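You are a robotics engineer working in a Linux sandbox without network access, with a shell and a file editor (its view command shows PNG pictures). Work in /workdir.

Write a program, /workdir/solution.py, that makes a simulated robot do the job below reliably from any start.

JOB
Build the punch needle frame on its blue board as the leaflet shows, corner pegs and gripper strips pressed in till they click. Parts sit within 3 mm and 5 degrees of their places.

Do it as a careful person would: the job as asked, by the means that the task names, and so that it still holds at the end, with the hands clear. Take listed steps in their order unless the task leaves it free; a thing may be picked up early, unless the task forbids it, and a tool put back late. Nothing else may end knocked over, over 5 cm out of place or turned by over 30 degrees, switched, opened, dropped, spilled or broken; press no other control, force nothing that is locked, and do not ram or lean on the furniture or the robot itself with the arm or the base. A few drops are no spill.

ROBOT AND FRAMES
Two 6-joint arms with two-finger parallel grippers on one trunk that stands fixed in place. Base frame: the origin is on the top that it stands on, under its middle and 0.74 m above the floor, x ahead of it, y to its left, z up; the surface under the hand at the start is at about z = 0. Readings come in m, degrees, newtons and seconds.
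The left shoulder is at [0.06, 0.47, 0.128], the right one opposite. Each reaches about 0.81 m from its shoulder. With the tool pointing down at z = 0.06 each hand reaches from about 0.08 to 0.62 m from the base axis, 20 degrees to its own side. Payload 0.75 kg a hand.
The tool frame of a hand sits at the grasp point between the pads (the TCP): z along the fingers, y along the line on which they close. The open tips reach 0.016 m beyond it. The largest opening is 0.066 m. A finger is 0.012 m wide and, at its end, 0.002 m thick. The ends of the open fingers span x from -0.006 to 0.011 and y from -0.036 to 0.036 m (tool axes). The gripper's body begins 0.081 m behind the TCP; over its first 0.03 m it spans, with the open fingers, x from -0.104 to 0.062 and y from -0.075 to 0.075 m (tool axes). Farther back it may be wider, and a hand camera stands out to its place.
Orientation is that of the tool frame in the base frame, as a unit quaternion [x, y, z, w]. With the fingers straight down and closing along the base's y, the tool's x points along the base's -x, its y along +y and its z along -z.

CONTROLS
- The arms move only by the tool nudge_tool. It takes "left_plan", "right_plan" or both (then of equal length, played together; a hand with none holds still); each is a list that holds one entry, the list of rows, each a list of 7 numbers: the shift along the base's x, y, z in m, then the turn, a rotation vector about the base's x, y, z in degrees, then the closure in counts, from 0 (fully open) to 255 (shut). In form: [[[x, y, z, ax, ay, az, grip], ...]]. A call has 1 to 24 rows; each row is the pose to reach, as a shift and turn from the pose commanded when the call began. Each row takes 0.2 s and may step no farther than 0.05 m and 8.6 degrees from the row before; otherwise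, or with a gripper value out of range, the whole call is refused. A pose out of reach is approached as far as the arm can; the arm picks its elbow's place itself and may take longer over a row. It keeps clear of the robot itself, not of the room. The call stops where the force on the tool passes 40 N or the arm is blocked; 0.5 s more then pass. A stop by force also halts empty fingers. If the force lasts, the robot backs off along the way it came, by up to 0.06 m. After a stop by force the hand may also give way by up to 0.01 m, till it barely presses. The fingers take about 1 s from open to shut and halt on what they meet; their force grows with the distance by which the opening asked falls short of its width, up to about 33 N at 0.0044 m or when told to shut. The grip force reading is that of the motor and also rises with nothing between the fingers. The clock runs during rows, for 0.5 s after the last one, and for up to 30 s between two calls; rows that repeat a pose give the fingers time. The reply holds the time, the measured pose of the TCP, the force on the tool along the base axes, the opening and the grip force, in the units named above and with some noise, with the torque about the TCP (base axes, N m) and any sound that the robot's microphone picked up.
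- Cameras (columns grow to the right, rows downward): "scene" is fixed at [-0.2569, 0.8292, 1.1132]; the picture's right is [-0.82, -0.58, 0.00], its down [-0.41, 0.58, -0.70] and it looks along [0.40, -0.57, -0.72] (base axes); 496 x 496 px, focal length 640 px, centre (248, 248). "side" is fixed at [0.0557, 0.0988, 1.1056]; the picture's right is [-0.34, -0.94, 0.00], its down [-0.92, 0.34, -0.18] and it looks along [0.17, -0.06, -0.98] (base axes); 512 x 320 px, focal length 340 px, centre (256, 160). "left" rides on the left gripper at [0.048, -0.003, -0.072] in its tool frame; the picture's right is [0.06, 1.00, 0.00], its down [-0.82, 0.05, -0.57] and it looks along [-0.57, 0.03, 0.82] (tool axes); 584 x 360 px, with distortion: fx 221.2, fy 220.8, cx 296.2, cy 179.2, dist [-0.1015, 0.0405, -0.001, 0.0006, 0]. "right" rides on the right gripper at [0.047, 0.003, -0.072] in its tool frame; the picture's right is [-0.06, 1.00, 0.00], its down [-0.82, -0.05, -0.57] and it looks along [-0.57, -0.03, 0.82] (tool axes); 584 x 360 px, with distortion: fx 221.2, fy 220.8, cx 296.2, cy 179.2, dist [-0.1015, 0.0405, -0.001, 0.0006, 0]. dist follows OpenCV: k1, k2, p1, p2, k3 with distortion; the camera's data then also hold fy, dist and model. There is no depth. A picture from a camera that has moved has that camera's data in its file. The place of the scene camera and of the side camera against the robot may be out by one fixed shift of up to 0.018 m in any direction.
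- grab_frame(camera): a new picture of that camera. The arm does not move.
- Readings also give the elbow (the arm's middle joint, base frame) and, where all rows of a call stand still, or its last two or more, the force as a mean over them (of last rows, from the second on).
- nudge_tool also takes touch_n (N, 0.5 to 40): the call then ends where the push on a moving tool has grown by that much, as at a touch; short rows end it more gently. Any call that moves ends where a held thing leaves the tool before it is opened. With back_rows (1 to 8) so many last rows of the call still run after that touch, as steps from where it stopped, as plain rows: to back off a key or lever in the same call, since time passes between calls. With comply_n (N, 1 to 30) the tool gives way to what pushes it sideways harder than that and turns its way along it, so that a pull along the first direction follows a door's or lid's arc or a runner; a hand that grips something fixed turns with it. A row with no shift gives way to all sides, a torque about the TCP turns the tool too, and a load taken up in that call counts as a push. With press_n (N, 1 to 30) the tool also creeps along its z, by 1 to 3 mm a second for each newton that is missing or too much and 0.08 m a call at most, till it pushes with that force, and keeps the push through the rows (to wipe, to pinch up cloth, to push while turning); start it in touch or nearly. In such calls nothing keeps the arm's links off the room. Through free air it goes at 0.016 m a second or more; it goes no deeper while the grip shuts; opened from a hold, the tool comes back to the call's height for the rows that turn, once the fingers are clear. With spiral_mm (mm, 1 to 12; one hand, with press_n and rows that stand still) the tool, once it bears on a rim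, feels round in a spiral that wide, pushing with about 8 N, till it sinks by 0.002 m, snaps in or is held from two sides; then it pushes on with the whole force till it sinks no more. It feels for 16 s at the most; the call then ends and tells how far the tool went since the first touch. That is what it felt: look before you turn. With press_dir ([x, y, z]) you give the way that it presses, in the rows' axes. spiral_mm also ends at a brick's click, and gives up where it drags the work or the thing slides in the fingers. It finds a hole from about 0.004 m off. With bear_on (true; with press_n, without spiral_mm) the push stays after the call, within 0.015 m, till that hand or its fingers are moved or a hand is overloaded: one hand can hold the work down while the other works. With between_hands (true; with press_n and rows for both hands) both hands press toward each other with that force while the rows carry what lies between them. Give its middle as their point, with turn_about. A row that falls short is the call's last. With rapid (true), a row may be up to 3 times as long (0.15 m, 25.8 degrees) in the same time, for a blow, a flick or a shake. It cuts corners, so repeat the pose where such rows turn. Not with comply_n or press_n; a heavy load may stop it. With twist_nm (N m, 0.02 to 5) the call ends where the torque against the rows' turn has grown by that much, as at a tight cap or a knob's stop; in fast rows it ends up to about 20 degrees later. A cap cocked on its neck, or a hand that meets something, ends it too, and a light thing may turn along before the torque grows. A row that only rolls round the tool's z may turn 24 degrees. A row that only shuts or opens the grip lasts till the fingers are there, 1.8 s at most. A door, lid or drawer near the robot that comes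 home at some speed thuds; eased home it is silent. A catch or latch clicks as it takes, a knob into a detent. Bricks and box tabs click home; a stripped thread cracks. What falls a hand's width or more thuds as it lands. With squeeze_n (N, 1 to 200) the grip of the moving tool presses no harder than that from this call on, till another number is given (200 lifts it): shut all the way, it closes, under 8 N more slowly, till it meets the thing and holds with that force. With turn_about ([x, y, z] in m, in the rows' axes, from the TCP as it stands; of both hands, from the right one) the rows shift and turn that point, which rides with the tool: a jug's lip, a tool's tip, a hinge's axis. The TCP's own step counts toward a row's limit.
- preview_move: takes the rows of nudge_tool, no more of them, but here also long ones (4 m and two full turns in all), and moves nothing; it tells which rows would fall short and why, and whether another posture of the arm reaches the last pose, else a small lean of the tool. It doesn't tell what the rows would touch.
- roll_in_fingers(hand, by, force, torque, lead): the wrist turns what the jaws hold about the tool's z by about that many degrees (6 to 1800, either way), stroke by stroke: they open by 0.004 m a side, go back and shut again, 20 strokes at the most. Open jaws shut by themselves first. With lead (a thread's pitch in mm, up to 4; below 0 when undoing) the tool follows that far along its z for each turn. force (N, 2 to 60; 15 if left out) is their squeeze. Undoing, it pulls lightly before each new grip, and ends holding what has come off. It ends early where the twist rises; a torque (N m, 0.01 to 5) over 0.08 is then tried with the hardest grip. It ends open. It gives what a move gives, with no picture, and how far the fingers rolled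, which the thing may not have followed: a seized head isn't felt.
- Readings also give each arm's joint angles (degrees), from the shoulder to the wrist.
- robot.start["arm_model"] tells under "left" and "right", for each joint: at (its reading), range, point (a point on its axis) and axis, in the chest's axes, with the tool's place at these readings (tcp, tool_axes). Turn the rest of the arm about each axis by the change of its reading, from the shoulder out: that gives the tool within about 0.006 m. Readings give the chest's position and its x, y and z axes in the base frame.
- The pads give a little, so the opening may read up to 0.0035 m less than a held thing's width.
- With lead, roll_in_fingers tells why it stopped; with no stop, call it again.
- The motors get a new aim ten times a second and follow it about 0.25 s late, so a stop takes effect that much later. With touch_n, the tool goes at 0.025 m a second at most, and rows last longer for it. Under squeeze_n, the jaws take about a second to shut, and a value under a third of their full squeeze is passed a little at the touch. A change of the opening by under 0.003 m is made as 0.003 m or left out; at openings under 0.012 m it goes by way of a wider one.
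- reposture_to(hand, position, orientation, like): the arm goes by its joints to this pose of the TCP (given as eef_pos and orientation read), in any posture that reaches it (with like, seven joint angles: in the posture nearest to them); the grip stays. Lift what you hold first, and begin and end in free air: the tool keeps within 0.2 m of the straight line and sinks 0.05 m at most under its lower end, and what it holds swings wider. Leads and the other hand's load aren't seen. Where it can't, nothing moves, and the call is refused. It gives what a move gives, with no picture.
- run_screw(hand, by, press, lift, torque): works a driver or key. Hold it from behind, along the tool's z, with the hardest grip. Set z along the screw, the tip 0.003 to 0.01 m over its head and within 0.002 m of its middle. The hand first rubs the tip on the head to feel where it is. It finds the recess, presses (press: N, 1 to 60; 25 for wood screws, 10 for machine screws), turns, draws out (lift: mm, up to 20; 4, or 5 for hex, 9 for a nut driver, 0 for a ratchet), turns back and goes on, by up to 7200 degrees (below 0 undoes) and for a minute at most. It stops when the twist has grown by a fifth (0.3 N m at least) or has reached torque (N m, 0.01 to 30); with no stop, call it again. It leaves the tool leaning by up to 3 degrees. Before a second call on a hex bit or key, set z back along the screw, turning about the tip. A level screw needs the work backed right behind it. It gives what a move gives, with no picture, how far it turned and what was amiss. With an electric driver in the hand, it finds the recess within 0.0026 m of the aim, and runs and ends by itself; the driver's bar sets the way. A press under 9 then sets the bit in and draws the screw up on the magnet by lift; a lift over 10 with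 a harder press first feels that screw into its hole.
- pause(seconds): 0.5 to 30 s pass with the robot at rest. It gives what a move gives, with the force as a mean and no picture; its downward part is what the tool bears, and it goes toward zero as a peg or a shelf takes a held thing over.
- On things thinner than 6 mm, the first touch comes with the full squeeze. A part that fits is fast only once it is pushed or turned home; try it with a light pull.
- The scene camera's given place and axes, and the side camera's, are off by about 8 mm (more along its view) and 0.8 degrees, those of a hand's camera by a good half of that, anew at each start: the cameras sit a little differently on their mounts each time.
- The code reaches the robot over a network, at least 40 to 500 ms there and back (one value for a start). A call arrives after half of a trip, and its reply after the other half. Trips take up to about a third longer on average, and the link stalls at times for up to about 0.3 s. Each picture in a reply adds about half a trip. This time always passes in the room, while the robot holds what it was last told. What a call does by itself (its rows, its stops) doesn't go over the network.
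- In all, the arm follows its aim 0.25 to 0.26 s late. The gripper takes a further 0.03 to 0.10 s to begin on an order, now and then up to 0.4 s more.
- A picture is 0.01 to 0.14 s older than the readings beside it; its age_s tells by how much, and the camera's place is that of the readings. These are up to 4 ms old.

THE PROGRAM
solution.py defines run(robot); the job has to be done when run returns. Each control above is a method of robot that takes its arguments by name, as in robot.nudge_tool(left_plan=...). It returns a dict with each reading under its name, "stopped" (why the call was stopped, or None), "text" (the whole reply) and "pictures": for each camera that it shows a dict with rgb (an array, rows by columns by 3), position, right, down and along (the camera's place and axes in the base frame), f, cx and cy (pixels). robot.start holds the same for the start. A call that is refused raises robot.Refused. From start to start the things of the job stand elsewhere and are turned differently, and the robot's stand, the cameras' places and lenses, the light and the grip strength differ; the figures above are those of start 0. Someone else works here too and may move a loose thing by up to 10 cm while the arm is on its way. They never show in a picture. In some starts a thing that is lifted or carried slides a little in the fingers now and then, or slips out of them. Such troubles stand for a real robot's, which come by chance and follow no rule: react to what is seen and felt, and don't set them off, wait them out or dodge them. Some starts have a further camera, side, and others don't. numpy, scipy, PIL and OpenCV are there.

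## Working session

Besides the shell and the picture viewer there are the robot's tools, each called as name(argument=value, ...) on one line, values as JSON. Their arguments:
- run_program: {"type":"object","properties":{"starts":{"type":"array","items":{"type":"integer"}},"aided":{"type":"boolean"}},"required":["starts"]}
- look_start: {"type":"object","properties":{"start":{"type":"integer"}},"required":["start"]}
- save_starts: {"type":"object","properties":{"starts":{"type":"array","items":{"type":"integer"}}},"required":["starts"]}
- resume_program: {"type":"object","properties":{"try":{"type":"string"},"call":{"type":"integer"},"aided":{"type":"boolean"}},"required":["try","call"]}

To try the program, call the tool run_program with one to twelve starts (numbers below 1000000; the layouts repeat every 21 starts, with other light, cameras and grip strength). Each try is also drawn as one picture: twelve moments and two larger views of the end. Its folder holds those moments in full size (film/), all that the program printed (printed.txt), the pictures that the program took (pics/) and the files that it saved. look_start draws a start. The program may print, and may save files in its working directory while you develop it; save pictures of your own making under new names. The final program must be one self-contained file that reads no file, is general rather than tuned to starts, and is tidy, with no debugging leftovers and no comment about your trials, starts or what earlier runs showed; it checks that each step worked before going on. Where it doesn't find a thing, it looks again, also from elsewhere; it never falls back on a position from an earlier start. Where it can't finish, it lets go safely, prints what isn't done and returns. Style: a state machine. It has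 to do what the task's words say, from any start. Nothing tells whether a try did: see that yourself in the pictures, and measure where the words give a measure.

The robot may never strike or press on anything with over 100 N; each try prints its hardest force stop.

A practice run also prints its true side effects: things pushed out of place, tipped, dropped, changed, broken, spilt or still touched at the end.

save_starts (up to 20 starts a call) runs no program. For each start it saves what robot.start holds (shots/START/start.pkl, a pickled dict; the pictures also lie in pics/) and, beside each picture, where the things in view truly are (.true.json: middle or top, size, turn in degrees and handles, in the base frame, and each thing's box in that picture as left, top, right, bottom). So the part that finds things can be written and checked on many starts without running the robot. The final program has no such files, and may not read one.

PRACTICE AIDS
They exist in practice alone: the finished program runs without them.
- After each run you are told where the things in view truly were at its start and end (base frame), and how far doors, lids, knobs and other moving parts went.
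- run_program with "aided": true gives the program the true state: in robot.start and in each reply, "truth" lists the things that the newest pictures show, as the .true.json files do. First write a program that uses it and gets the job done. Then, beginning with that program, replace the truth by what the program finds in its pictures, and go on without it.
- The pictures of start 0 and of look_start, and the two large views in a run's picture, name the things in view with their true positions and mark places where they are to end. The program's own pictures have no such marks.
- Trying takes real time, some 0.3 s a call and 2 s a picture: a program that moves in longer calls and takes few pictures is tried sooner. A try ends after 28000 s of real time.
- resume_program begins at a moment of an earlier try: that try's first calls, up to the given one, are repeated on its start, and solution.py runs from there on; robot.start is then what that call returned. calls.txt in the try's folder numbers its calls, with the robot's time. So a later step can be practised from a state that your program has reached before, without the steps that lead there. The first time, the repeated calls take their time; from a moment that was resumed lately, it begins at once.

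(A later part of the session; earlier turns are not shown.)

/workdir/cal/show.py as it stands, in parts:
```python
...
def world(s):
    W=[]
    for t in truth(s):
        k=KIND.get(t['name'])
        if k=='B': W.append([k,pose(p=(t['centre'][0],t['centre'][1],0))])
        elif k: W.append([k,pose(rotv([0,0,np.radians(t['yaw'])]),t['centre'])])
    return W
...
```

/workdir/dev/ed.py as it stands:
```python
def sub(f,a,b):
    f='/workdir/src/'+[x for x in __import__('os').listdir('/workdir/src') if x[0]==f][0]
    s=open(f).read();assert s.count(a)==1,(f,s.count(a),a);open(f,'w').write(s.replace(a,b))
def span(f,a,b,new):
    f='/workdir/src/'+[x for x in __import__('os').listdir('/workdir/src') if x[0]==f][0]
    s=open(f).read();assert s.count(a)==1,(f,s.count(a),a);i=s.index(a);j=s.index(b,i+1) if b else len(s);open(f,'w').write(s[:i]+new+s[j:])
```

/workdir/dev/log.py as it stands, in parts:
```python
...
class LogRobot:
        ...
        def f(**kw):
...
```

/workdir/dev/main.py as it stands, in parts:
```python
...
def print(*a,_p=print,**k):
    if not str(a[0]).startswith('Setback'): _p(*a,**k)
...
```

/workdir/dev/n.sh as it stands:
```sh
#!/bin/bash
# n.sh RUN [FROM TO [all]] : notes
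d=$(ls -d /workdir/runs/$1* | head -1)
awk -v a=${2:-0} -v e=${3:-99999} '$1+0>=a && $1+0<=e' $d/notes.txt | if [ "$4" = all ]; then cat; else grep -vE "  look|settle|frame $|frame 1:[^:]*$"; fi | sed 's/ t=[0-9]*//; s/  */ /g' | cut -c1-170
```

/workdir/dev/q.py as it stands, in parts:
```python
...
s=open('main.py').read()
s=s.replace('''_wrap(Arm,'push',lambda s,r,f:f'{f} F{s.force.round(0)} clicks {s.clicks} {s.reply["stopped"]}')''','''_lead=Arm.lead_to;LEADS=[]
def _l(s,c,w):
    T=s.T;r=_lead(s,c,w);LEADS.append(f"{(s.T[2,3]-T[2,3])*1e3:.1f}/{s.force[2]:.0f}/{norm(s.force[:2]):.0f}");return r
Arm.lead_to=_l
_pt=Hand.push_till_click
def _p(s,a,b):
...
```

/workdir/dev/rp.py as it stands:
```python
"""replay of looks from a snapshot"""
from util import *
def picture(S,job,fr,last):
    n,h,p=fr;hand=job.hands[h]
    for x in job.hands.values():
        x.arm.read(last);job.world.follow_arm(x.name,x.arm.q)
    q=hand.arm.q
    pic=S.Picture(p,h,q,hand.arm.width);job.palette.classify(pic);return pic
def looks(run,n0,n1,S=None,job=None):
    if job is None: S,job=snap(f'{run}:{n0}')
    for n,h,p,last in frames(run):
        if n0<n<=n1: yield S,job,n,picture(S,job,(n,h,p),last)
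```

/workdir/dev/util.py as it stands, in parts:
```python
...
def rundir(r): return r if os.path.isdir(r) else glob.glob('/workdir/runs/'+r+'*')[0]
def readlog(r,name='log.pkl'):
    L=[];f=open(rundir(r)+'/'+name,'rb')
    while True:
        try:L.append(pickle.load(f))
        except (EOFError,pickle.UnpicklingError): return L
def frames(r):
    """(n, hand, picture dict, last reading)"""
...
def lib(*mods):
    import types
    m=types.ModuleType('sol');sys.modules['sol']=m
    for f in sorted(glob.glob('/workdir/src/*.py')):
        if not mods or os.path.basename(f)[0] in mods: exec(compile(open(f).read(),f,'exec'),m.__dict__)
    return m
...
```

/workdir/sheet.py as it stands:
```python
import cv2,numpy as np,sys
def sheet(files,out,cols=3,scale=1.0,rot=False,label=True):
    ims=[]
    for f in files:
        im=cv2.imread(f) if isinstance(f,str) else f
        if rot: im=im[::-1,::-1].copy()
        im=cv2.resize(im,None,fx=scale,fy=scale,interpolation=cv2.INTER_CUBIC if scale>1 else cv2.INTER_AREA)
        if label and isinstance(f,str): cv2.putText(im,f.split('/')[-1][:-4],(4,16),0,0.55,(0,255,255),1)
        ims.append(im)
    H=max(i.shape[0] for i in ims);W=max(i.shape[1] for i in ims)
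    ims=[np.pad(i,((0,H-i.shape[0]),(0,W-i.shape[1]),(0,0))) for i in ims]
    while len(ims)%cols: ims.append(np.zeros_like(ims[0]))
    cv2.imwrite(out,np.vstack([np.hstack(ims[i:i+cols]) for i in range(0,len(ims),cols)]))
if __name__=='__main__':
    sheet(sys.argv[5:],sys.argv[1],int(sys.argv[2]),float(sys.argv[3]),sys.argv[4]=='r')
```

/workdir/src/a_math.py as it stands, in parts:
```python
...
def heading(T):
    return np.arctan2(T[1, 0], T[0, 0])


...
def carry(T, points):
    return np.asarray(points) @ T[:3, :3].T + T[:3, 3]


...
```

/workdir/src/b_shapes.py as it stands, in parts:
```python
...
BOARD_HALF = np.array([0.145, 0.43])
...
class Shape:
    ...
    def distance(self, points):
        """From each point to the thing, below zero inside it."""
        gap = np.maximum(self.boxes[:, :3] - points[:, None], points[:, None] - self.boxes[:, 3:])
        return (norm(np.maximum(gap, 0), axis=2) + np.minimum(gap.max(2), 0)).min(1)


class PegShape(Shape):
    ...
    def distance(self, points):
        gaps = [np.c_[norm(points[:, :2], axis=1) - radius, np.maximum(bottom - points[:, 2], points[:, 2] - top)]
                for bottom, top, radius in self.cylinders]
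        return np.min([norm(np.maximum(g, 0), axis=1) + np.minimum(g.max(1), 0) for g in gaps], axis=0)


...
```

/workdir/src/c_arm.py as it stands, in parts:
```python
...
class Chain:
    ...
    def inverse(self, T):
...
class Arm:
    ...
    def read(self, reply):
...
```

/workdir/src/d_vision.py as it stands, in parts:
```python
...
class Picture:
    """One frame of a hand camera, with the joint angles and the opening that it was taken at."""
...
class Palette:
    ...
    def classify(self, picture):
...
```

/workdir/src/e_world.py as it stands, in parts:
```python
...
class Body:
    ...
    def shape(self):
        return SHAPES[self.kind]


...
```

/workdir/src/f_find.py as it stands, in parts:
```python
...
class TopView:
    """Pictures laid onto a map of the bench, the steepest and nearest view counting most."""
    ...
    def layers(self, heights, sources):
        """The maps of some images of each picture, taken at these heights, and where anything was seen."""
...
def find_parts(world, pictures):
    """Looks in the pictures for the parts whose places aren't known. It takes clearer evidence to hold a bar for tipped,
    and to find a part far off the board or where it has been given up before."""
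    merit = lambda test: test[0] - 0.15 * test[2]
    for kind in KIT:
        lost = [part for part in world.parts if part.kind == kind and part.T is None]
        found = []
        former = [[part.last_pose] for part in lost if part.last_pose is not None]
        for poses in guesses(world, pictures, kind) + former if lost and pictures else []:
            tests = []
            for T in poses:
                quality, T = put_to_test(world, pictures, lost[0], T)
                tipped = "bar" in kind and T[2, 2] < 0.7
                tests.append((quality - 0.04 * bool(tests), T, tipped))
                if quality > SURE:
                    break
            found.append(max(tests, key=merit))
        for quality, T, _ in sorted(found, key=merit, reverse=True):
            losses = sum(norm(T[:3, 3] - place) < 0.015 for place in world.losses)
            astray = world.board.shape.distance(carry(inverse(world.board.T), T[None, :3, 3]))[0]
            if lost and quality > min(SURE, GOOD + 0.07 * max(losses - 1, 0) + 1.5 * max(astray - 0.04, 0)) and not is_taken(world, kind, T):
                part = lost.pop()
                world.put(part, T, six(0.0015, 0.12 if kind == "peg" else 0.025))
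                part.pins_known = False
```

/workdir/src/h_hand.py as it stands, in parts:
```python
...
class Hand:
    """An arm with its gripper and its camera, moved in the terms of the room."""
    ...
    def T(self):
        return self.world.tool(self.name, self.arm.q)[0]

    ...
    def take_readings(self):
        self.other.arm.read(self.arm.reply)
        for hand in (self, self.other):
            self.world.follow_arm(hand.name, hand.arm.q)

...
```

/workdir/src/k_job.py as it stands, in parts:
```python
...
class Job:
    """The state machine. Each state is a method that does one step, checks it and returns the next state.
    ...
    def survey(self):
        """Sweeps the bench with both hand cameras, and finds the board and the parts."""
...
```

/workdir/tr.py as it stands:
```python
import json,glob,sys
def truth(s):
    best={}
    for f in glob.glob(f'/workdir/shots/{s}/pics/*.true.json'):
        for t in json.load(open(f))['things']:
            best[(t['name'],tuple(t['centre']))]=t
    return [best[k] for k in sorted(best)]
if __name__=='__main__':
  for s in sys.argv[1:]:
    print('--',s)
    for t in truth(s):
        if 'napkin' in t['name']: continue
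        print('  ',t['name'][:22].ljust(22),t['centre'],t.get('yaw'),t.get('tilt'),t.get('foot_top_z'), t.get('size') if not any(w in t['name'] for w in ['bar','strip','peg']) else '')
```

View /workdir/runs/043_start158/film.png

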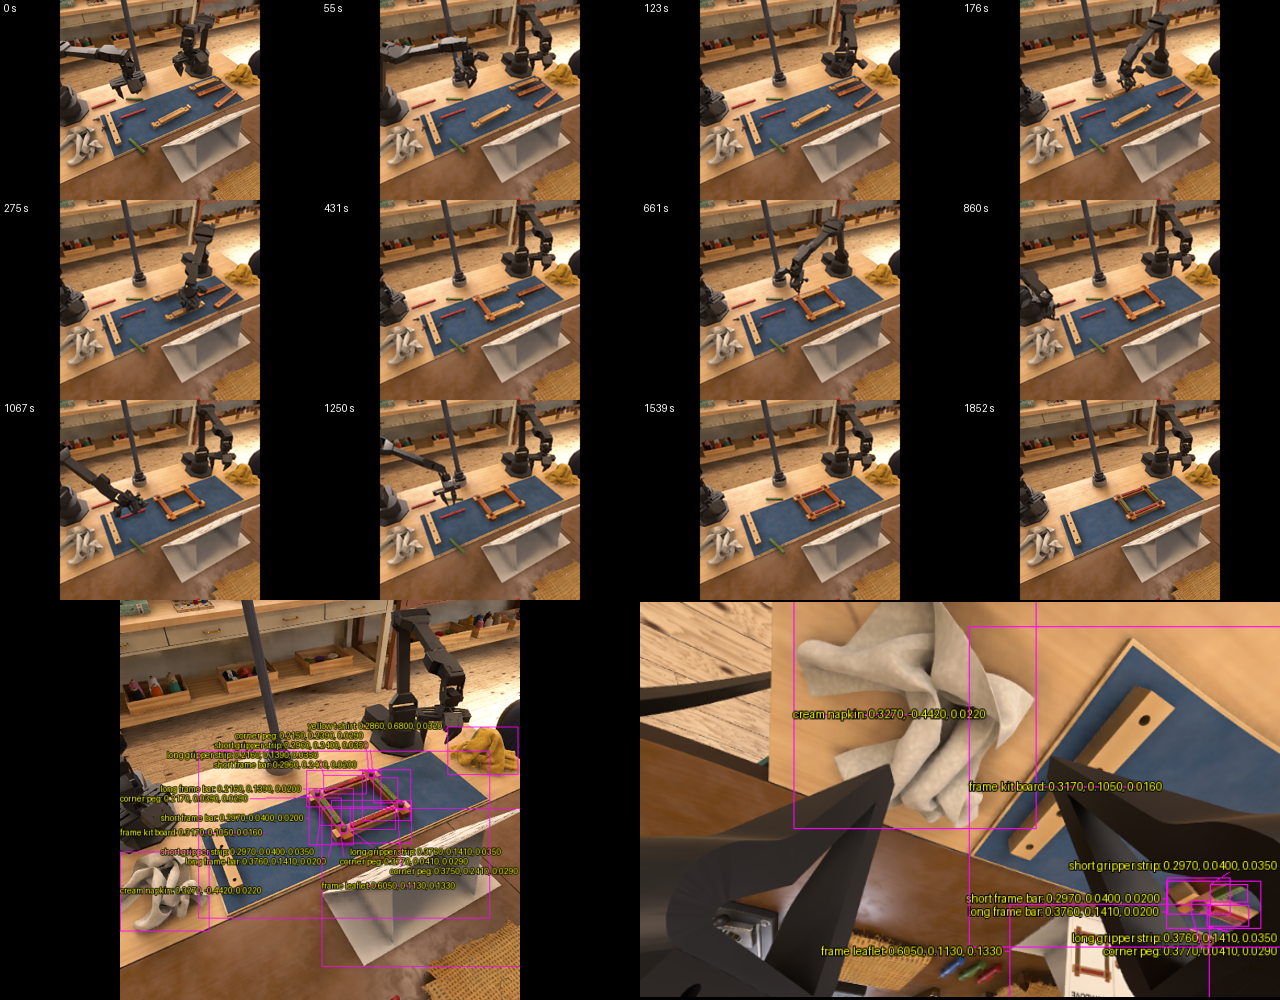

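```bash
cd /workdir; cat src/d_vision.py; sed -n 1,110p src/b_shapes.py
```

```text
# ------------------------------------------------------------------ pictures


def lookup(image, pixels):
    pixels = pixels.astype(np.float32)
    return cv2.remap(image, pixels[..., 0], pixels[..., 1], cv2.INTER_LINEAR, borderMode=cv2.BORDER_REPLICATE)


class Picture:
    """One frame of a hand camera, with the joint angles and the opening that it was taken at."""

    def __init__(self, frame, hand, q, width):
        self.hand, self.q, self.width = hand, q, width
        self.focal = np.array([frame["f"], frame.get("fy", frame["f"])])
        self.centre = np.array([frame["cx"], frame["cy"]])
        self.dist = np.array(frame.get("dist", np.zeros(5)))
        self.rgb = frame["rgb"]
        self.size = np.array(self.rgb.shape[1::-1])
        self.tone, self.light = (cv2.GaussianBlur((self.rgb.astype(np.float32) + 4) ** power, (0, 0), 0.6) for power in (0.5, 2.2))
        self.glare = (self.rgb.min(2) > 245).astype(np.float32)
        self.chances = self.room = self.camera = None
        self.matches = {}

    def project(self, points):
        """Pixels of points in the camera's frame."""
        xy = points[..., :2] / np.maximum(points[..., 2:], 1e-4)
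        k1, k2, p1, p2, k3 = self.dist
        x, y = xy[..., 0], xy[..., 1]
        r2 = np.minimum(x * x + y * y, 5)
        skewed = np.stack([2 * p1 * x * y + p2 * (r2 + 2 * x * x), p1 * (r2 + 2 * y * y) + 2 * p2 * x * y], -1)
        return (xy * (1 + r2 * (k1 + r2 * (k2 + r2 * k3)))[..., None] + skewed) * self.focal + self.centre

    def mask_fingers(self, mount):
        """Notes for each pixel how far it is from the fingers and from the picture's border."""
        free = np.ones(self.rgb.shape[:2], np.uint8)
        for side in (1, -1):
            corners = finger_lines(self.width, side)
            corners = np.vstack([corners, corners[-1] + side * 0.12 * Y])
            pixels = self.project(carry(inverse(mount), np.linspace(corners[:-1], corners[1:], 8, axis=1).reshape(-1, 3)))
            pixels = np.vstack([pixels, (pixels[-1, 0], 900), (pixels[0, 0], 900)])
            cv2.fillPoly(free, [pixels.round().astype(np.int32)], 0)
        free[[0, -1]] = free[:, [0, -1]] = 0
        self.room = cv2.distanceTransform(free, cv2.DIST_L2, 3)

    def room_at(self, points):
        """The room round the pixels of points in the camera's frame; zero where they don't show."""
        pixels = np.clip(self.project(points), 0, self.size - 1).round().astype(int)
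        ahead = (points[..., 2] > 0.02) & (norm(points[..., :2], axis=-1) < 2.1 * points[..., 2])
        return self.room[pixels[..., 1], pixels[..., 0]] * ahead

    def ribbing(self, shape, T):
        """How strongly the face of a strip that lies toward T's z is ribbed by pins; zero where it doesn't show."""
        eye, leeway = carry(inverse(T), self.camera[:3, 3]), shape.high[0] - 0.025
        along, across = np.meshgrid(np.arange(-100, 100) * 0.0005 + np.clip(eye[0], -leeway, leeway), np.arange(-10, 11) * 0.0005)
        local = carry(inverse(self.camera) @ T, np.dstack([along, across, np.full_like(along, STRIP_WIDTH / 2)]))
        pixels = self.project(local)
        shown = (self.room_at(local) > 3) & (lookup(self.chances[shape.stuff], pixels) > 60)
        window = np.hanning(200) * cv2.blur(shown.astype(float), (21, 1)) ** 2 * (self.room_at(local) > 3)
        if unit(eye - Z * STRIP_WIDTH / 2)[2] < 0.35 or window.mean() < 0.1:
            return 0.0
        tone = lookup(self.tone, pixels).mean(2)
        waves = np.exp(2j * np.pi * np.outer(along[0], np.linspace(0.93, 1.07, 7) / PIN_PITCH))
        power = abs((tone / cv2.blur(tone, (21, 1)) - 1) * window @ waves) ** 2
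        return np.median(np.sqrt(power.reshape(3, 7, -1).mean(1).max(1))) / window.sum(1).mean()


class Palette:
    """Tells the materials by their colours, taken against the felt's so that a camera's tint drops out.

    A colour is its log brightness, log red over green and log blue over green. Each row gives a material,
    a weight, a mean colour and the lower triangle of the root of its covariance."""

    SHADES = (
        (FELT, 0.25, (-0.31, 0.04, -0.03), (0.174, 0.001, 0.040, 0.003, -0.018, 0.028)),
        (FELT, 1.75, (0.01, 0.01, 0.00), (0.124, 0.003, 0.032, 0.001, -0.014, 0.017)),
        (WOOD, 0.15, (0.15, 0.58, -0.75), (0.239, -0.019, 0.037, 0.042, -0.044, 0.047)),
        (WOOD, 1.64, (0.64, 0.50, -0.65), (0.133, -0.018, 0.030, 0.029, -0.033, 0.035)),
        (WOOD, 0.21, (0.24, 0.49, -0.62), (0.186, -0.008, 0.038, 0.001, -0.054, 0.032)),
        (ORANGE, 0.32, (-0.05, 0.80, -0.89), (0.314, -0.025, 0.037, 0.013, -0.056, 0.097)),
        (ORANGE, 0.68, (0.30, 0.72, -0.67), (0.200, -0.064, 0.048, 0.083, -0.094, 0.059)),
        (RED, 0.10, (-0.40, 1.36, -0.32), (0.207, -0.041, 0.083, 0.035, -0.052, 0.068)),
        (RED, 0.90, (0.05, 1.23, -0.32), (0.122, -0.051, 0.067, 0.009, -0.011, 0.022)),
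        (GREEN, 0.12, (-0.24, 0.04, -0.96), (0.176, -0.006, 0.034, 0.018, -0.024, 0.068)),
        (GREEN, 0.88, (0.10, 0.09, -0.85), (0.126, 0.002, 0.021, 0.014, 0.035, 0.064)),
        (BROWN, 0.22, (-0.19, 0.53, -0.46), (0.371, -0.047, 0.095, 0.040, -0.153, 0.061)),
        (BROWN, 0.78, (-0.02, 0.56, -0.45), (0.233, -0.012, 0.055, 0.011, -0.072, 0.035)),
        (ROBOT, 0.60, (-0.82, 0.36, -0.32), (0.208, -0.032, 0.036, 0.040, -0.024, 0.043)),
        (ROBOT, 0.40, (-0.38, 0.28, -0.23), (0.219, -0.009, 0.028, 0.002, -0.027, 0.036)),
        (OTHER, 1.26, (0.00, 0.59, -0.68), (0.150, -0.018, 0.029, 0.056, -0.083, 0.052)),
        (OTHER, 0.24, (0.25, 0.47, -0.41), (0.199, -0.034, 0.041, 0.061, -0.058, 0.048)),
        (OTHER, 1.00, (0.77, 0.32, -0.33), (0.270, -0.024, 0.029, 0.035, -0.027, 0.025)),
        (OTHER, 0.30, (0.27, 0.53, -1.11), (0.217, -0.022, 0.023, 0.024, -0.043, 0.097)),
    )
    AXES = np.array([[1 / 3, 1 / 3, 1 / 3], [1, -1, 0], [0, -1, 1]], np.float32)
    LOW, STEP, CELLS = np.array([-1.6, -0.3, -1.5]), np.array([0.1, 0.02, 0.02]), (30, 100, 90)

    def __init__(self):
        colours = self.LOW + self.STEP * np.indices(self.CELLS).reshape(3, -1).T
        density = np.zeros((OTHER + 1, len(colours)))
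        density[OTHER] = 1.0
        for stuff, weight, mean, triangle in self.SHADES:
            root = np.zeros((3, 3))
            root[np.tril_indices(3)] = triangle
            squares = (((colours - mean) @ np.linalg.inv(root).T) ** 2).sum(1)
            density[stuff] += weight / np.linalg.det(root) * (1 + squares / 9) ** -6
        self.table = (255 * density / density.sum(0)).astype(np.uint8)
        self.felts = {}

    def classify(self, picture):
        colour = np.log(cv2.GaussianBlur(picture.rgb.astype(np.float32), (0, 0), 0.7) + 6) @ self.AXES.T
        sample = colour[::3, ::3].reshape(-1, 3)
        blue = sample[(sample[:, 2] - sample[:, 1] > 0.18) & (sample[:, 0] > 3.4)]
        felts = self.felts.setdefault(picture.hand, [])
        if len(blue) > 1000 and len(felts) < 15:
            felts.append(np.median(blue, axis=0))
        felt = np.median(felts, axis=0) if felts else np.array([4.3, -0.22, 0.19])
        cell = np.clip((colour - (felt + self.LOW - self.STEP / 2)) / self.STEP, 0, np.array(self.CELLS) - 1).astype(np.int32)
        picture.chances = self.table[:OTHER, np.ravel_multi_index(np.moveaxis(cell, 2, 0), self.CELLS)]


@dataclass
class Match:
    """How a shape fits a picture: the step to its best pose, what the edges tell about it, and how well they agree."""
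    step: np.ndarray
    information: np.ndarray
    count: int
    edges: float
    fill: float
    pixels: np.ndarray
    agrees: np.ndarray

    @property
    def quality(self):
        return self.edges * min(1.0, self.fill / 0.6)


class Outline:
    """The edge points of one shape that a camera can see."""

    def __init__(self, picture, camera, shape, T, screens, own=False):
        self.picture, self.camera, self.to_camera = picture, camera, inverse(camera)
        self.shape, self.T, self.screens, self.own = shape, T, screens, own
        self.select(T)

    def select(self, T):
        picture, shape, camera = self.picture, self.shape, self.camera
        eye = carry(inverse(T), camera[:3, 3])
        point, tangent, outward, shown, outline = shape.seen_from(eye)
        local = carry(self.to_camera @ T, point)
        skip = np.ceil(3.5 * norm(local, axis=1) / picture.focal[0] / shape.spacing).astype(int)
        keep = shown & (shape.rank % skip == 0) & (local[:, 2] < 0.5)
        facing = keep.sum()
        if self.own:
            pixels = picture.project(local)
            keep, outline = (pixels > 6).all(1) & (pixels < picture.size - 6).all(1), np.ones(len(point), bool)
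        else:
            keep &= picture.room_at(local) > 3
            keep[keep] = ~shape.hides(point[keep], eye, -2e-4)
        for other, pose_of_other, margin in self.screens:
            into = inverse(pose_of_other)
            keep[keep] = ~other.hides(carry(into @ T, point[keep]), carry(into, camera[:3, 3]), margin)
        self.point, self.tangent, self.outward = point[keep], tangent[keep], outward[keep]
        self.outline, self.stuff = outline[keep], shape.stuffs[keep]
        self.count = int(keep.sum())
        self.scant = self.count < min(45, 0.3 * facing)
        crosswise = abs(self.tangent[:, np.argmax(shape.high - shape.low)]) < 0.7
        self.among_pins = crosswise & self.outline & np.isin(self.stuff, (RED, GREEN))
        self.weight = np.where(crosswise, np.clip(0.5 * (~crosswise).sum() / max(crosswise.sum(), 1), 1, 4), 1.0)

    def place(self, step):
        """Pixels, outward normals, and how far each pixel moves along its normal with the shape's step."""
        T = nudged(self.T, step)
        M = self.to_camera @ T
        local = carry(M, self.point)
        moved = self.picture.project(local + 1e-5 * np.r_[np.zeros((1, 3)), self.to_camera[:3, :3].T][:, None])
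        pixels, slope = moved[0], np.moveaxis(moved[1:] - moved[0], 0, 2) / 1e-5
        along = unit(np.einsum("nij,nj->ni", slope, self.tangent @ T[:3, :3].T))
        normal = np.c_[-along[:, 1], along[:, 0]]
        pull = np.einsum("ni,nij->nj", normal, slope)
        sign = np.where((pull * (self.outward @ T[:3, :3].T)).sum(1) < 0, -1.0, 1.0)[:, None]
        pull *= sign
        return pixels, normal * sign, np.c_[pull, np.cross(self.point @ T[:3, :3].T, pull)]

    @staticmethod
    def scan(image, pixels, normal, reach):
        """The strength of edges along each normal, in steps of half a pixel."""
        offsets = np.arange(-reach - 0.5, reach + 0.6, 0.5)
        values = lookup(image, pixels[:, None] + normal[:, None] * offsets[:, None])
        return norm(values[:, 2:] - values[:, :-2], axis=2)

    def nearest_peaks(self, image, pixels, normal, reach):
        """How far along each normal the likeliest edge lies, and how strong it is."""
        strength, rows = self.scan(image, pixels, normal, reach), np.arange(self.count)
        offsets = np.arange(-reach, reach + 0.1, 0.5)[1:-1]
        left, middle, right = strength[:, :-2], strength[:, 1:-1], strength[:, 2:]
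        merit = (middle >= left) * (middle > right) * middle * np.exp(-(offsets / reach) ** 2)
        k = merit.argmax(1)
        left, middle, right, found = left[rows, k], middle[rows, k], right[rows, k], merit[rows, k] > 0.2
        return found * (offsets[k] + 0.25 * (left - right) / np.minimum(left - 2 * middle + right, -1e-6)), found * middle

    def likeness(self, pixels, normal, offsets, stuffs):
        """How much the pixels along each normal look like that point's stuff."""
        out = np.zeros((self.count, len(offsets)), np.float32)
        for stuff in np.unique(stuffs):
            mine = stuffs == stuff
            out[mine] = lookup(self.picture.chances[stuff], pixels[mine, None] + normal[mine, None] * offsets[:, None])
        return out / 255

    def sway(self, cover):
        """By how many pixels the edges may be off."""
        slope = self.place(np.zeros(6))[2]
        return np.percentile(np.sqrt(np.einsum("ni,ij,nj->n", slope, cover, slope)), 90)

    def search(self, step, cover, rng):
        """The likeliest step, found by drawing from the covariance and scoring edges and colours."""
        pixels, normal, slope = self.place(step)
        reach = int(np.clip(3 * self.sway(cover), 2, 45))
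        side = int(np.clip(reach / 2, 2, 8))
        inside = np.cumsum(self.likeness(pixels, normal, np.arange(-reach - side, reach + side + 0.1, 0.5), self.stuff), axis=1)
        contrast = (2 * inside[:, 2 * side:-2 * side] - inside[:, :-4 * side] - inside[:, 4 * side:]) / (2 * side)
        strength = self.scan(self.picture.tone, pixels, normal, reach)
        peaks = strength >= cv2.dilate(strength, np.ones((1, 3)))
        peaks = (peaks * strength / (strength + 0.5)).astype(np.float32)
        root = np.linalg.cholesky(cover + 1e-14 * np.eye(6))
        start = np.linalg.solve(root, step)
        mean, scale, rows = start, np.eye(6), np.arange(self.count)
        for blur in (max(reach / 6, 1), max(reach / 14, 0.8), 0.7, 0.5):
            ridge = cv2.GaussianBlur(peaks, (8 * int(blur + 1) + 1, 1), 2 * blur) * np.sqrt(2 * np.pi) * 2 * min(blur, 1.5)
            score = (np.minimum(ridge, 1) * 0.6 + contrast * self.outline[:, None]) * self.weight[:, None] / self.weight.sum()
            tries = mean + np.r_[np.zeros((1, 6)), rng.standard_normal((199, 6))] @ scale.T
            column = np.rint(2 * ((tries - start) @ (slope @ root).T + reach)).astype(int)
            gain = (score[rows, np.clip(column, 0, 4 * reach)] * (abs(column - 2 * reach) <= 2 * reach)).sum(1)
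            best = tries[np.argsort(0.006 * (tries ** 2).sum(1) - gain)[:14]]
            mean, scale = best[0], np.linalg.cholesky(np.cov(best.T) + 0.08 * scale @ scale.T)
        return root @ mean, reach

    def fit(self, cover, rng):
        """The best of as many searches as the doubt about the pose calls for, judged by the edges that show in that pose."""
        matches, enough = [], 1
        while len(matches) < enough:
            step, reach = self.search(np.zeros(6), cover, rng)
            if reach > 10:
                step = self.search(step, cover / 4, rng)[0]
            matches.append(self.refine(step, cover))
            best = max(matches, key=lambda m: m.quality - 0.002 * m.step @ np.linalg.solve(cover, m.step))
            enough = reach // 12 + 1 if best.quality > 0.9 else reach // 3
        if self.own or (abs(best.step) < six(0.002, 3 * DEG)).all():
            return best
        self.select(nudged(self.T, best.step))
        return self.refine(best.step, cover) if self.count >= 10 else replace(best, edges=0.0)

    def refine(self, step, cover):
        """Draws the shape onto the nearest edges. Blur may make the whole outline a little wider or narrower."""
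        swell, depths = 0.0, np.array([-1.5, -2.5, -3.5])
        pixels, normal, _ = self.place(step)
        veiled = self.likeness(pixels, normal, depths, np.full(self.count, ROBOT)).min(1) > 0.6
        dazzled = lookup(self.picture.glare, pixels[:, None] + normal[:, None] * np.array([[-2], [2]])).min(1) > 0.5
        trust = self.weight * ((self.stuff == ROBOT) | ~veiled) * ~dazzled
        for reach, tolerance in ((3, 1.2), (2.5, 0.7), (2, 0.5), (2, 0.4)):
            pixels, normal, slope = self.place(step)
            gap, strength = self.nearest_peaks(self.picture.tone, pixels, normal, reach)
            gap += self.nearest_peaks(self.picture.light, pixels + normal * gap[:, None], normal, 1.0)[0]
            strength *= ~self.among_pins | (self.likeness(pixels, normal, -depths, self.stuff).min(1) < 0.6)
            miss, found = gap - swell * self.outline, strength > 0
            weight = trust * strength / (strength + 0.5) / (1 + (miss / tolerance) ** 2)
            weight *= min(1, 30 / max(weight.sum(), 1)) / 0.4 ** 2
            target, rim = gap + slope @ step, weight * self.outline
            coupling, firmness = slope.T @ rim, rim.sum() + 1 / 0.25 ** 2
            information = slope.T @ (slope * weight[:, None]) - np.outer(coupling, coupling) / firmness
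            pull = slope.T @ (weight * target) - coupling * (rim @ target) / firmness
            step = cover @ np.linalg.solve(np.eye(6) + information @ cover, pull)
            swell = rim @ (target - slope @ step) / firmness
        agrees = found & (abs(miss) < 0.9)
        share, rim = trust * np.where(self.outline, 1, 0.4) + 1e-9, trust * self.outline + 1e-9
        inner = self.likeness(pixels, normal, depths, self.stuff).max(1)
        return Match(step, information, int((trust > 0).sum()), share @ agrees / share.sum(), rim @ inner / rim.sum(), pixels, agrees)

# ------------------------------------------------------------------ shapes

FELT, WOOD, ORANGE, RED, GREEN, BROWN, ROBOT, OTHER = range(8)

BOARD_TOP = 0.008
FELT_HALF = np.array([0.1408, 0.4262])
BOARD_HALF = np.array([0.145, 0.43])
RACK_CENTRE, RACK_HALF, RACK_PITCH = np.array([-0.013, -0.3855, 0.0195]), np.array([0.1073, 0.015, 0.0115]), 0.058
BAR_WIDTH, BAR_HEIGHT, NOTCH_WIDTH, HOLE_RADIUS = 0.030, 0.024, 0.0308, 0.0042
LONG_NOTCH, SHORT_NOTCH = 0.100, 0.080
GROOVE_WIDTH, GROOVE_DEPTH = 0.0155, 0.004
STRIP_WIDTH, STRIP_HEIGHT, PIN_PITCH = 0.014, 0.0115, 0.0035
HEAD_RADIUS, HEAD_LENGTH, SHANK_RADIUS, SHANK_LENGTH = 0.009, 0.014, 0.004, 0.021
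SITE_HALF = np.array([0.13, 0.11])
FINGER_TIP = np.array([0.0035, 0.0, 0.0155])
SAMPLE_STEP, BEVEL = 0.002, 0.00013


class Shape:
    """Points on a thing's edges, each with its tangent and the normals of the two faces that meet there,
    and the boxes that the thing fills."""

    def __init__(self, stuff):
        self.stuff = stuff
        self.samples, self.boxes = [], []

    def edge(self, a, b, first, second, outline=True, stuff=None):
        a, b = np.array([a, b]) - BEVEL * outline * (first + second)
        count = max(2, round(norm(b - a) / SAMPLE_STEP))
        for i in range(count):
            self.samples.append((a + (b - a) * (i + 0.5) / count, unit(b - a), first, second, outline,
                                 self.stuff if stuff is None else stuff, i - count // 2, norm(b - a) / count))

    def ring(self, centre, radius, first, facing, outline, count=16):
        for i in range(count):
            out = turn(Z * 2 * np.pi * i / count) @ X
            self.samples.append((centre + radius * out, np.cross(Z, out), first, facing * out, outline,
                                 self.stuff, i, 4 * np.pi * radius / count))

    def prism(self, profile, width, centre=(0, 0, 0), stuff=None):
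        """A profile in x and z, anticlockwise, drawn out along y."""
        corners = np.array([(x, 0, z) for x, z in profile]) + centre
        ends = np.roll(corners, -1, axis=0)
        normals = np.cross(Y, unit(ends - corners))
        for a, b, normal, earlier in zip(corners, ends, normals, np.roll(normals, 1, axis=0)):
            for side in (Y, -Y):
                self.edge(a + side * width / 2, b + side * width / 2, normal, side, stuff=stuff)
            self.edge(a - Y * width / 2, a + Y * width / 2, normal, earlier, np.cross(normal, earlier)[1] > 0, stuff)

    def block(self, half, centre=(0, 0, 0), stuff=None):
        x, y, z = half
        self.prism([(-x, -z), (x, -z), (x, z), (-x, z)], 2 * y, centre, stuff)
        self.boxes.append(np.r_[np.subtract(centre, half), np.add(centre, half)])

    def done(self, low, high):
        (self.point, self.tangent, self.first, self.second,
         self.outline, self.stuffs, self.rank, self.spacing) = map(np.array, zip(*self.samples))
        self.boxes, self.low, self.high = np.array(self.boxes), np.array(low), np.array(high)
        self.corners = np.array(list(itertools.product(*zip(low, high))))
        return self

    def seen_from(self, eye):
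        """The edge points, their tangents and their outward directions, and which of them face the eye
        and lie on the outline."""
        sight = unit(eye - self.point)
        a, b = (sight * self.first).sum(1), (sight * self.second).sum(1)
        outline = self.outline & (a * b <= 0)
        shown = (np.maximum(a, b) > 0) & (outline | (np.minimum(abs(a), abs(b)) > 0.15))
        return self.point, self.tangent, self.first + self.second, shown, outline

    def hides(self, points, eye, margin):
        ray = eye - points
        ray[abs(ray) < 1e-9] = 1e-9
        a = (self.boxes[:, :3] - margin - points[:, None]) / ray[:, None]
        b = (self.boxes[:, 3:] + margin - points[:, None]) / ray[:, None]
        enter, leave = np.minimum(a, b).max(2), np.maximum(a, b).min(2)
        return ((leave > np.maximum(enter, 0)) & (enter < 1)).any(1)

    def distance(self, points):
        """From each point to the thing, below zero inside it."""
        gap = np.maximum(self.boxes[:, :3] - points[:, None], points[:, None] - self.boxes[:, 3:])
        return (norm(np.maximum(gap, 0), axis=2) + np.minimum(gap.max(2), 0)).min(1)


class PegShape(Shape):
    """A peg along z, head up, with its origin under the head."""

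    PROFILE = ((HEAD_LENGTH, 0.0063), (HEAD_LENGTH - 0.003, HEAD_RADIUS), (0.001, HEAD_RADIUS), (0, 0.008),
               (0, SHANK_RADIUS), (0.001 - SHANK_LENGTH, SHANK_RADIUS), (-SHANK_LENGTH, 0.003))

    def __init__(self):
        super().__init__(BROWN)
        slopes = [np.array([0.0, 1.0])] + [unit(np.array([z0 - z1, r1 - r0]))
                                           for (z0, r0), (z1, r1) in zip(self.PROFILE, self.PROFILE[1:])] + [np.array([0.0, -1.0])]
        self.flanks = []
        for i, (z, radius) in enumerate(self.PROFILE):
            if i != 4:
                count = 28 if radius > 0.005 else 14
                for k in range(count):
                    out = turn(Z * 2 * np.pi * k / count) @ X
                    first, second = (s[0] * out + s[1] * Z for s in slopes[i:i + 2])
                    self.samples.append((z * Z + radius * out, np.cross(Z, out), first, second, True, BROWN, k, 0.004))
        self.rims = len(self.samples)
        for top, bottom, radius in ((HEAD_LENGTH - 0.004, 0.002, HEAD_RADIUS), (-0.002, 0.002 - SHANK_LENGTH, SHANK_RADIUS)):
            for side in (1, -1):
                for k, z in enumerate(np.arange(bottom, top + 1e-4, 0.002)):
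                    self.samples.append((z * Z, Z, X, X, True, BROWN, k, 0.004))
                    self.flanks.append(side * radius)
        self.flanks = np.array(self.flanks)
```

```bash
cd /workdir/dev; export OMP_NUM_THREADS=1; cat > t50.py <<'E'
"""t50.py RUN kind: survey replay, and the guesses for one kind against the truth"""
from util import *
KI={'long frame bar':'long bar','short frame bar':'short bar','long gripper strip':'long strip','short gripper strip':'short strip','corner peg':'peg'}
S=lib();kind=sys.argv[1]
for r in sys.argv[2:]:
    d=rundir(r);L=readlog(d);F=frames(d);start=dict(L[0][3]);start['pictures']={h:p for n,h,p,_ in F if n==0}
    class R: pass
    R.start=start;job=S.Job(R);it=iter([f for f in F if f[0]])
    def snap(s):
        n,h,p,last=next(it);assert h==s.name;s.arm.read(last);s.take_readings()
        pic=S.Picture(p,h,s.arm.q,s.arm.width);pic.n=n;s.palette.classify(pic);return pic
    S.Hand.snap=snap;S.Hand.approach=lambda s,g:None
    tr=[t for t in L[0][3].get('truth',[]) if KI.get(t['name'])==kind] or [t for t in truth(int(d.split('start')[1])%21) if KI.get(t['name'])==kind]
    print(d,[(np.round(t['centre'],3),{k:v for k,v in t.items() if k not in('name','centre','box')}) for t in tr])
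    pt=S.put_to_test
    def spy(w,pics,part,T):
        q,U=pt(w,pics,part,T)
        if part.kind==kind: print('   ',T[:3,3].round(3),'%.0f'%(S.heading(T)/S.DEG),'up',T[2,:3].round(2),'-> %.2f'%q,U[:3,3].round(3),'%.0f'%(S.heading(U)/S.DEG),U[2,:3].round(2))
        spy.pics=pics
        return q,U
    S.put_to_test=spy;job.survey();S.put_to_test=pt
    top=S.TopView(spy.pics);im,seen=top.layers(0.015,lambda p:list(np.moveaxis(p.rgb,2,0).astype(np.float32)))
    cv2.imwrite(f'/workdir/v/top_{r}.png',cv2.resize((np.moveaxis(im,0,2)*255).astype(np.uint8)[::-1,::-1,::-1],None,fx=2,fy=2,interpolation=cv2.INTER_CUBIC))
E
python3 t50.py "long bar" 040_start148 | cut -c1-400
```

```text
/workdir/runs/040_start148 [(array([0.232, 0.395, 0.02 ]), {'size': [0.26, 0.03, 0.024], 'yaw': -90.0, 'tilt': 0, 'foot_top_z': [0.008, 0.032]}), (array([0.327, 0.031, 0.02 ]), {'size': [0.26, 0.03, 0.024], 'yaw': 178.0, 'tilt': 0, 'foot_top_z': [0.008, 0.032]})]
    [0.234 0.396 0.02 ] 90 up [0. 0. 1.] -> 0.88 [0.235 0.395 0.021] 90 [0.01 0.06 1.  ]
    [0.234 0.408 0.02 ] 90 up [0. 0. 1.] -> 0.90 [0.235 0.395 0.021] 90 [0.01 0.06 1.  ]
    [0.328 0.032 0.02 ] 177 up [0. 0. 1.] -> 0.92 [0.331 0.03  0.02 ] 178 [-0.01  0.01  1.  ]
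    [0.354 0.03  0.02 ] 177 up [0. 0. 1.] -> 0.62 [0.352 0.029 0.02 ] 178 [-0.01  0.01  1.  ]
    [0.342 0.031 0.02 ] 177 up [0. 0. 1.] -> 0.66 [0.34  0.03  0.019] 178 [0.01 0.01 1.  ]
    [0.366 0.029 0.02 ] 177 up [0. 0. 1.] -> 0.63 [0.366 0.029 0.02 ] 178 [0.   0.01 1.  ]
    [0.354 0.03  0.02 ] 177 up [0. 1. 0.] -> 0.58 [0.35  0.029 0.02 ] 178 [-0.01  1.   -0.05]
    [0.354 0.03  0.02 ] 177 up [ 0. -1.  0.] -> 0.60 [0.352 0.031 0.021] 177 [ 0.02 -0.99 -0.15]
    [0.354 0.03  0.02 ] 177 up [ 0.  0. -1.] -> 0.70 [0.355 0.029 0.019] 178 [ 0.   -0.02 -1.  ]
    [ 0.512 -0.018  0.018] 150 up [0.04 0.   1.  ] -> 0.15 [ 0.512 -0.018  0.018] 150 [0.04 0.   1.  ]
    [ 0.502 -0.012  0.018] 150 up [0.04 0.   1.  ] -> 0.12 [ 0.502 -0.012  0.018] 150 [0.04 0.   1.  ]
    [ 0.522 -0.024  0.017] 150 up [0.04 0.   1.  ] -> 0.14 [ 0.522 -0.024  0.017] 150 [0.04 0.   1.  ]
    [ 0.512 -0.018  0.018] 150 up [0.04 1.   0.  ] -> 0.16 [ 0.512 -0.018  0.018] 150 [0.04 1.   0.  ]
    [ 0.512 -0.018  0.018] 150 up [ 0.04 -1.    0.  ] -> 0.18 [ 0.512 -0.018  0.018] 150 [ 0.04 -1.    0.  ]
    [ 0.512 -0.018  0.018] 150 up [ 0.04  0.   -1.  ] -> 0.21 [ 0.512 -0.018  0.018] 150 [ 0.04  0.   -1.  ]
    [0.51  0.086 0.017] 39 up [-0.04  0.    1.  ] -> 0.13 [0.51  0.086 0.017] 39 [-0.04  0.    1.  ]
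    [0.519 0.094 0.017] 39 up [-0.04  0.    1.  ] -> 0.14 [0.519 0.094 0.017] 39 [-0.04  0.    1.  ]
    [0.501 0.078 0.018] 39 up [-0.04  0.    1.  ] -> 0.12 [0.501 0.078 0.018] 39 [-0.04  0.    1.  ]
    [0.51  0.086 0.017] 39 up [-0.04  1.    0.  ] -> 0.11 [0.51  0.086 0.017] 39 [-0.04  1.    0.  ]
    [0.51  0.086 0.017] 39 up [-0.04 -1.    0.  ] -> 0.11 [0.51  0.086 0.017] 39 [-0.04 -1.    0.  ]
    [0.51  0.086 0.017] 39 up [-0.04  0.   -1.  ] -> 0.11 [0.51  0.086 0.017] 39 [-0.04  0.   -1.  ]
```

```bash
cd /workdir/dev; export OMP_NUM_THREADS=1; python3 sv.py 040_start146 040_start148 040_start156; ./n.sh 040_start148 0 70 all | cut -c1-200 | tail -32; diff <(cat ../src/*.py) <(head -2600 ../runs/040_start148/solution.py) | grep -c '^[<>]'
```

```text
040_start146 10:5 11:5 12:6 2:342 2:6 3:7 4:6 5:5 6:5 7:6 8:6 9:6 lost [1] missed [] 12s
040_start148 10:5 11:5 12:5 2:378 2:4 3:4 4:4 5:5 6:5 8:274 8:5 9:4 lost [1, 7] missed [] 13s
040_start156 10:7 11:8 12:8 2:357 2:8 3:8 4:8 5:7 6:7 7:7 8:8 9:8 lost [1] missed [] 13s
0 SURVEY
50 look l 
50 look l 
50 look l 
50 look l 
50 look l 
50 look l 
50 look l 
50 look l 
50 look r 
50 look r 
50 look r 
50 look r 
50 look r 
50 look r 
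50 look r 
50 look r 
50 find_parts lost [1, 7] 9s
50 frame 
50 PICK p2 [left c0.2 o48 g[ 0. 0. -3.] at]
55 look l 2:0.00 0:1.00 6:0.92
55 SETBACK the long bar is not where it was
55 RECOVER
57 frame 
57 CHECK p2
62 look r 0:0.90 5:0.93 6:0.97 8:0.97 2:0.00
66 look l 0:0.98 8:0.88 10:0.70 11:0.31 2:0.00
66 find_parts lost [1, 7] 4s
66 frame 
66 PICK p2 [left c0.2 o48 g[ 0. 0. -3.] at]
70 look l 0:1.00 2:0.97
223
```

```bash
cd /workdir; sed -n 110,199p src/b_shapes.py
```

```text
        self.flanks = np.array(self.flanks)
        self.cylinders = ((0.0005, HEAD_LENGTH - 0.0005, HEAD_RADIUS), (0.0005 - SHANK_LENGTH, 0.001, SHANK_RADIUS))
        self.done((-HEAD_RADIUS, -HEAD_RADIUS, -SHANK_LENGTH), (HEAD_RADIUS, HEAD_RADIUS, HEAD_LENGTH))

    def seen_from(self, eye):
        point, tangent, outward, shown, outline = super().seen_from(eye)
        point, toward = point.copy(), unit(eye * [1, 1, 0])
        lean = np.minimum(abs(self.flanks) / max(norm(eye[:2]), 1e-6), 1)
        out = np.outer(lean, toward) + np.outer(np.sign(self.flanks) * np.sqrt(1 - lean ** 2), np.cross(Z, toward))
        point[self.rims:] += out * abs(self.flanks)[:, None]
        outward[self.rims:], outline[self.rims:] = out, lean < 0.9
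        return point, tangent, outward, outline | (shown & (point[:, 2] == HEAD_LENGTH) & (toward @ eye < eye[2])), outline

    def hides(self, points, eye, margin):
        ray, hit = eye - points, np.zeros(len(points), bool)
        for bottom, top, radius in self.cylinders:
            ends = np.sort((np.array([bottom - margin, top + margin]) - points[:, 2:]) / (ray[:, 2:] + 1e-12), axis=1)
            enter, leave = np.maximum(ends[:, 0], 0), np.minimum(ends[:, 1], 1)
            nearest = -(points[:, :2] * ray[:, :2]).sum(1) / ((ray[:, :2] ** 2).sum(1) + 1e-12)
            at = points + np.clip(nearest, enter, leave)[:, None] * ray
            hit |= (enter < leave) & (norm(at[:, :2], axis=1) < radius + margin)
        return hit

    def distance(self, points):
        gaps = [np.c_[norm(points[:, :2], axis=1) - radius, np.maximum(bottom - points[:, 2], points[:, 2] - top)]
                for bottom, top, radius in self.cylinders]
        return np.min([norm(np.maximum(g, 0), axis=1) + np.minimum(g.max(1), 0) for g in gaps], axis=0)


def bar_shape(stuff, length, notch, notches_up, groove):
    shape = Shape(stuff)
    end, w, h = length / 2, BAR_WIDTH / 2, BAR_HEIGHT / 2
    a, b = notch - NOTCH_WIDTH / 2, notch + NOTCH_WIDTH / 2
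    profile = [(-end, -h), (end, -h), (end, h), (b, h), (b, 0), (a, 0), (a, h), (-a, h), (-a, 0), (-b, 0), (-b, h), (-end, h)]
    shape.prism(profile if notches_up else [(-x, -z) for x, z in profile], BAR_WIDTH)
    x, y, floor = groove / 2, GROOVE_WIDTH / 2, h - GROOVE_DEPTH
    low, high = (-h, 0) if notches_up else (0, h)
    boxes = [(-a, -w, -h, a, w, floor)]
    for s in (1, -1):
        shape.edge((-x, s * y, h), (x, s * y, h), Z, -s * Y, False)
        shape.edge((s * x, -y, h), (s * x, y, h), Z, -s * X, False)
        shape.ring(np.array([s * notch, 0, high]), HOLE_RADIUS, Z, -1, False)
        boxes += [(-a, s * y, floor, a, s * w, h), (s * x, -w, floor, s * a, w, h),
                  (s * a, -w, low, s * b, w, high), (s * b, -w, -h, s * end, w, h)]
    shape.boxes = [np.r_[np.minimum(box[:3], box[3:]), np.maximum(box[:3], box[3:])] for box in boxes]
    return shape.done((-end, -w, -h), (end, w, h))


def strip_shape(stuff, length):
    shape, half = Shape(stuff), np.array([length, STRIP_WIDTH, STRIP_HEIGHT]) / 2
    shape.block(half)
    return shape.done(-half, half)


def board_shape():
    shape = Shape(WOOD)
    x, y = FELT_HALF
    for s in (1, -1):
        shape.edge((-x, s * y, BOARD_TOP), (x, s * y, BOARD_TOP), Z + s * Y / 99, -Z + s * Y / 99, stuff=FELT)
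        shape.edge((s * x, -y, BOARD_TOP), (s * x, y, BOARD_TOP), Z + s * X / 99, -Z + s * X / 99, stuff=FELT)
    shape.block(RACK_HALF, RACK_CENTRE)
    for i in range(4):
        shape.ring(RACK_CENTRE + ((i - 1.5) * RACK_PITCH, 0, RACK_HALF[2]), 0.0046, Z, -1, False)
    return shape.done((*-BOARD_HALF, 0), (*BOARD_HALF, RACK_CENTRE[2] + RACK_HALF[2]))


def finger_lines(width, side):
    """One finger's edges in the tool frame: far inner root, far tip, near tip, outer tip and outer shoulder."""
    far, near = np.array([-0.0014, width / 2, 0.0155]), np.array([0.0084, width / 2, 0.0155])
    outer = near + 0.002 * Y
    return np.array([far + 0.085 * np.array([-0.367, 0.103, -1]), far, near, outer,
                     outer + 0.036 * np.array([0.2, 0.438, -1])]) * [1, side, 1]


def finger_shape(width):
    shape = Shape(ROBOT)
    for side in (1, -1):
        root, far, near, outer, shoulder = finger_lines(width, side)
        for a, b, span, out in ((far, root, (0.05, 0.65), -side * Y), (far, near, (0.15, 0.85), -side * Y),
                                (outer, shoulder, (0.06, 0.72), X + Z)):
            shape.edge(a + (b - a) * span[0], a + (b - a) * span[1], out / 99 + Z, out / 99 - Z)
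    shape.boxes = np.zeros((0, 6))
    return shape.done((-0.03, -0.05, -0.05), (0.02, 0.05, 0.02))


SHAPES = {"board": board_shape(), "peg": PegShape(),
          "long bar": bar_shape(WOOD, 0.26, LONG_NOTCH, True, 0.1515),
          "short bar": bar_shape(ORANGE, 0.22, SHORT_NOTCH, False, 0.1113),
          "long strip": strip_shape(RED, 0.15), "short strip": strip_shape(GREEN, 0.11)}
KIT = {"long bar": 2, "short bar": 2, "long strip": 2, "short strip": 2, "peg": 4}
```

```bash
cd /workdir/dev; export OMP_NUM_THREADS=1; cat > /tmp/e1.py <<'E'
from ed import *
sub('f',"astray = world.board.shape.distance(carry(inverse(world.board.T), T[None, :3, 3]))[0]","astray = (abs(carry(inverse(world.board.T), T[:3, 3])[:2]) - BOARD_HALF).max()")
sub('f',"max(astray - 0.04, 0)","max(astray - 0.06, 0)")
E
PYTHONPATH=. python3 /tmp/e1.py; cat fp.py; (python3 sv.py 040_start14 > /tmp/o1 &) ; python3 sv.py 040_start15 ; sleep 5; cat /tmp/o1
```

```text
"""fp.py RUN..: looks for parts that aren't there in the pictures of a run; lists what would be accepted"""
from rp import *
import copy
KINDS=os.environ.get('K','peg').split(',');STEP=int(os.environ.get('STEP',3));OFF=int(os.environ.get('OFF',0))
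for d in sorted(x for p in sys.argv[1:] for x in glob.glob(f'/workdir/runs/{p}*')):
    run=os.path.basename(d);F=frames(run);snaps=sorted(int(f[:-4]) for f in os.listdir(d+'/snap'));calls=0
    for n0,n1 in list(zip(snaps,snaps[1:]))[1+OFF::STEP]:
        fr=[f for f in F if n0<f[0]<=n1][:2]
        if not fr: continue
        S,job=snap(f'{run}:{n0}');W=job.world;pics=[]
        for n,h,p,last in fr:
            pic=picture(S,job,(n,h,p),last);W.observe(pic);pics.append(pic)
        if any(b.missed or b.T is None for b in W.bodies): continue
        FITS=[];_fit=S.Outline.fit;_pt=S.put_to_test;REC=[]
        def fit(s,c,r):
            m=_fit(s,c,r);FITS.append('%.2f/%.2f/%d'%(m.edges,m.fill,m.count));return m
        def pt(w,ps,part,T):
            FITS.clear();q,T2=_pt(w,ps,part,T);REC.append((q,T2,list(FITS)));return q,T2
        S.Outline.fit=fit;S.put_to_test=pt
        for kind in KINDS:
            extra=S.Body(kind,W.parts[0].slot);W.parts.append(extra);W.put=lambda b,T,s:setattr(b,'found',T);REC.clear()
            S.find_parts(W,pics);W.parts.pop();calls+=1
            if hasattr(extra,'found'):
                T=extra.found;q,_,fs=next(r for r in REC if r[1] is T)
                dist=lambda P:np.min([o.shape.distance(S.carry(S.inverse(W.locate(o)[0]),P)) for o in W.bodies]+[P[:,2]-S.ground(W,P)],axis=0)
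                P=S.carry(T,np.outer((-.015,-.005,.007),S.Z) if kind=='peg' else np.outer((-.7,0,.7),S.X*extra.shape.high[0]))
                print(run[-7:],n0,kind,'%.2f'%q,(T[:3,3]*1e3).round(),T[:3,2].round(1),(dist(P)*1e3).round(),*fs,flush=True)
    print(run,calls,'calls',flush=True)
040_start150 10:4 11:5 12:5 1:6 2:6 3:7 4:7 5:4 6:4 7:5 8:5 9:4 lost [] missed [] 14s
040_start151 10:3 11:4 12:3 1:4 2:3 3:4 4:4 5:3 6:3 7:4 8:3 9:3 lost [] missed [] 14s
040_start152 10:2 11:2 12:0 1:3 2:3 3:4 4:4 5:1 6:2 7:2 8:3 9:1 lost [] missed [] 13s
040_start153 10:5 11:5 12:3 1:1 2:3 3:3 4:2 5:4 6:3 7:5 8:4 9:4 lost [] missed [] 13s
040_start154 10:7 11:6 12:6 1:6 2:6 3:6 4:6 5:6 6:6 7:6 8:6 9:7 lost [] missed [] 13s
040_start155 10:4 11:3 12:2 1:4 2:3 3:5 4:4 5:3 6:3 7:4 8:3 9:4 lost [] missed [] 15s
040_start156 10:7 11:8 12:8 1:7 2:8 3:8 4:8 5:7 6:7 7:7 8:7 9:8 lost [] missed [] 14s
040_start142 10:3 11:2 12:1 1:1 2:1 3:1 4:1 5:2 6:3 7:3 8:1 9:1 lost [] missed [] 15s
040_start146 10:5 11:5 12:6 1:6 2:6 3:6 4:6 5:5 6:5 7:6 8:6 9:6 lost [] missed [] 14s
040_start147 10:7 11:6 12:6 1:6 2:6 3:6 4:6 5:6 6:6 7:7 8:7 9:7 lost [] missed [] 14s
040_start148 10:5 11:5 12:5 1:3 2:4 3:4 4:4 5:5 6:5 7:5 8:5 9:4 lost [] missed [] 14s
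040_start149 10:3 11:3 12:3 1:4 2:4 3:5 4:4 5:3 6:4 7:3 8:4 9:3 lost [] missed [] 13s
```

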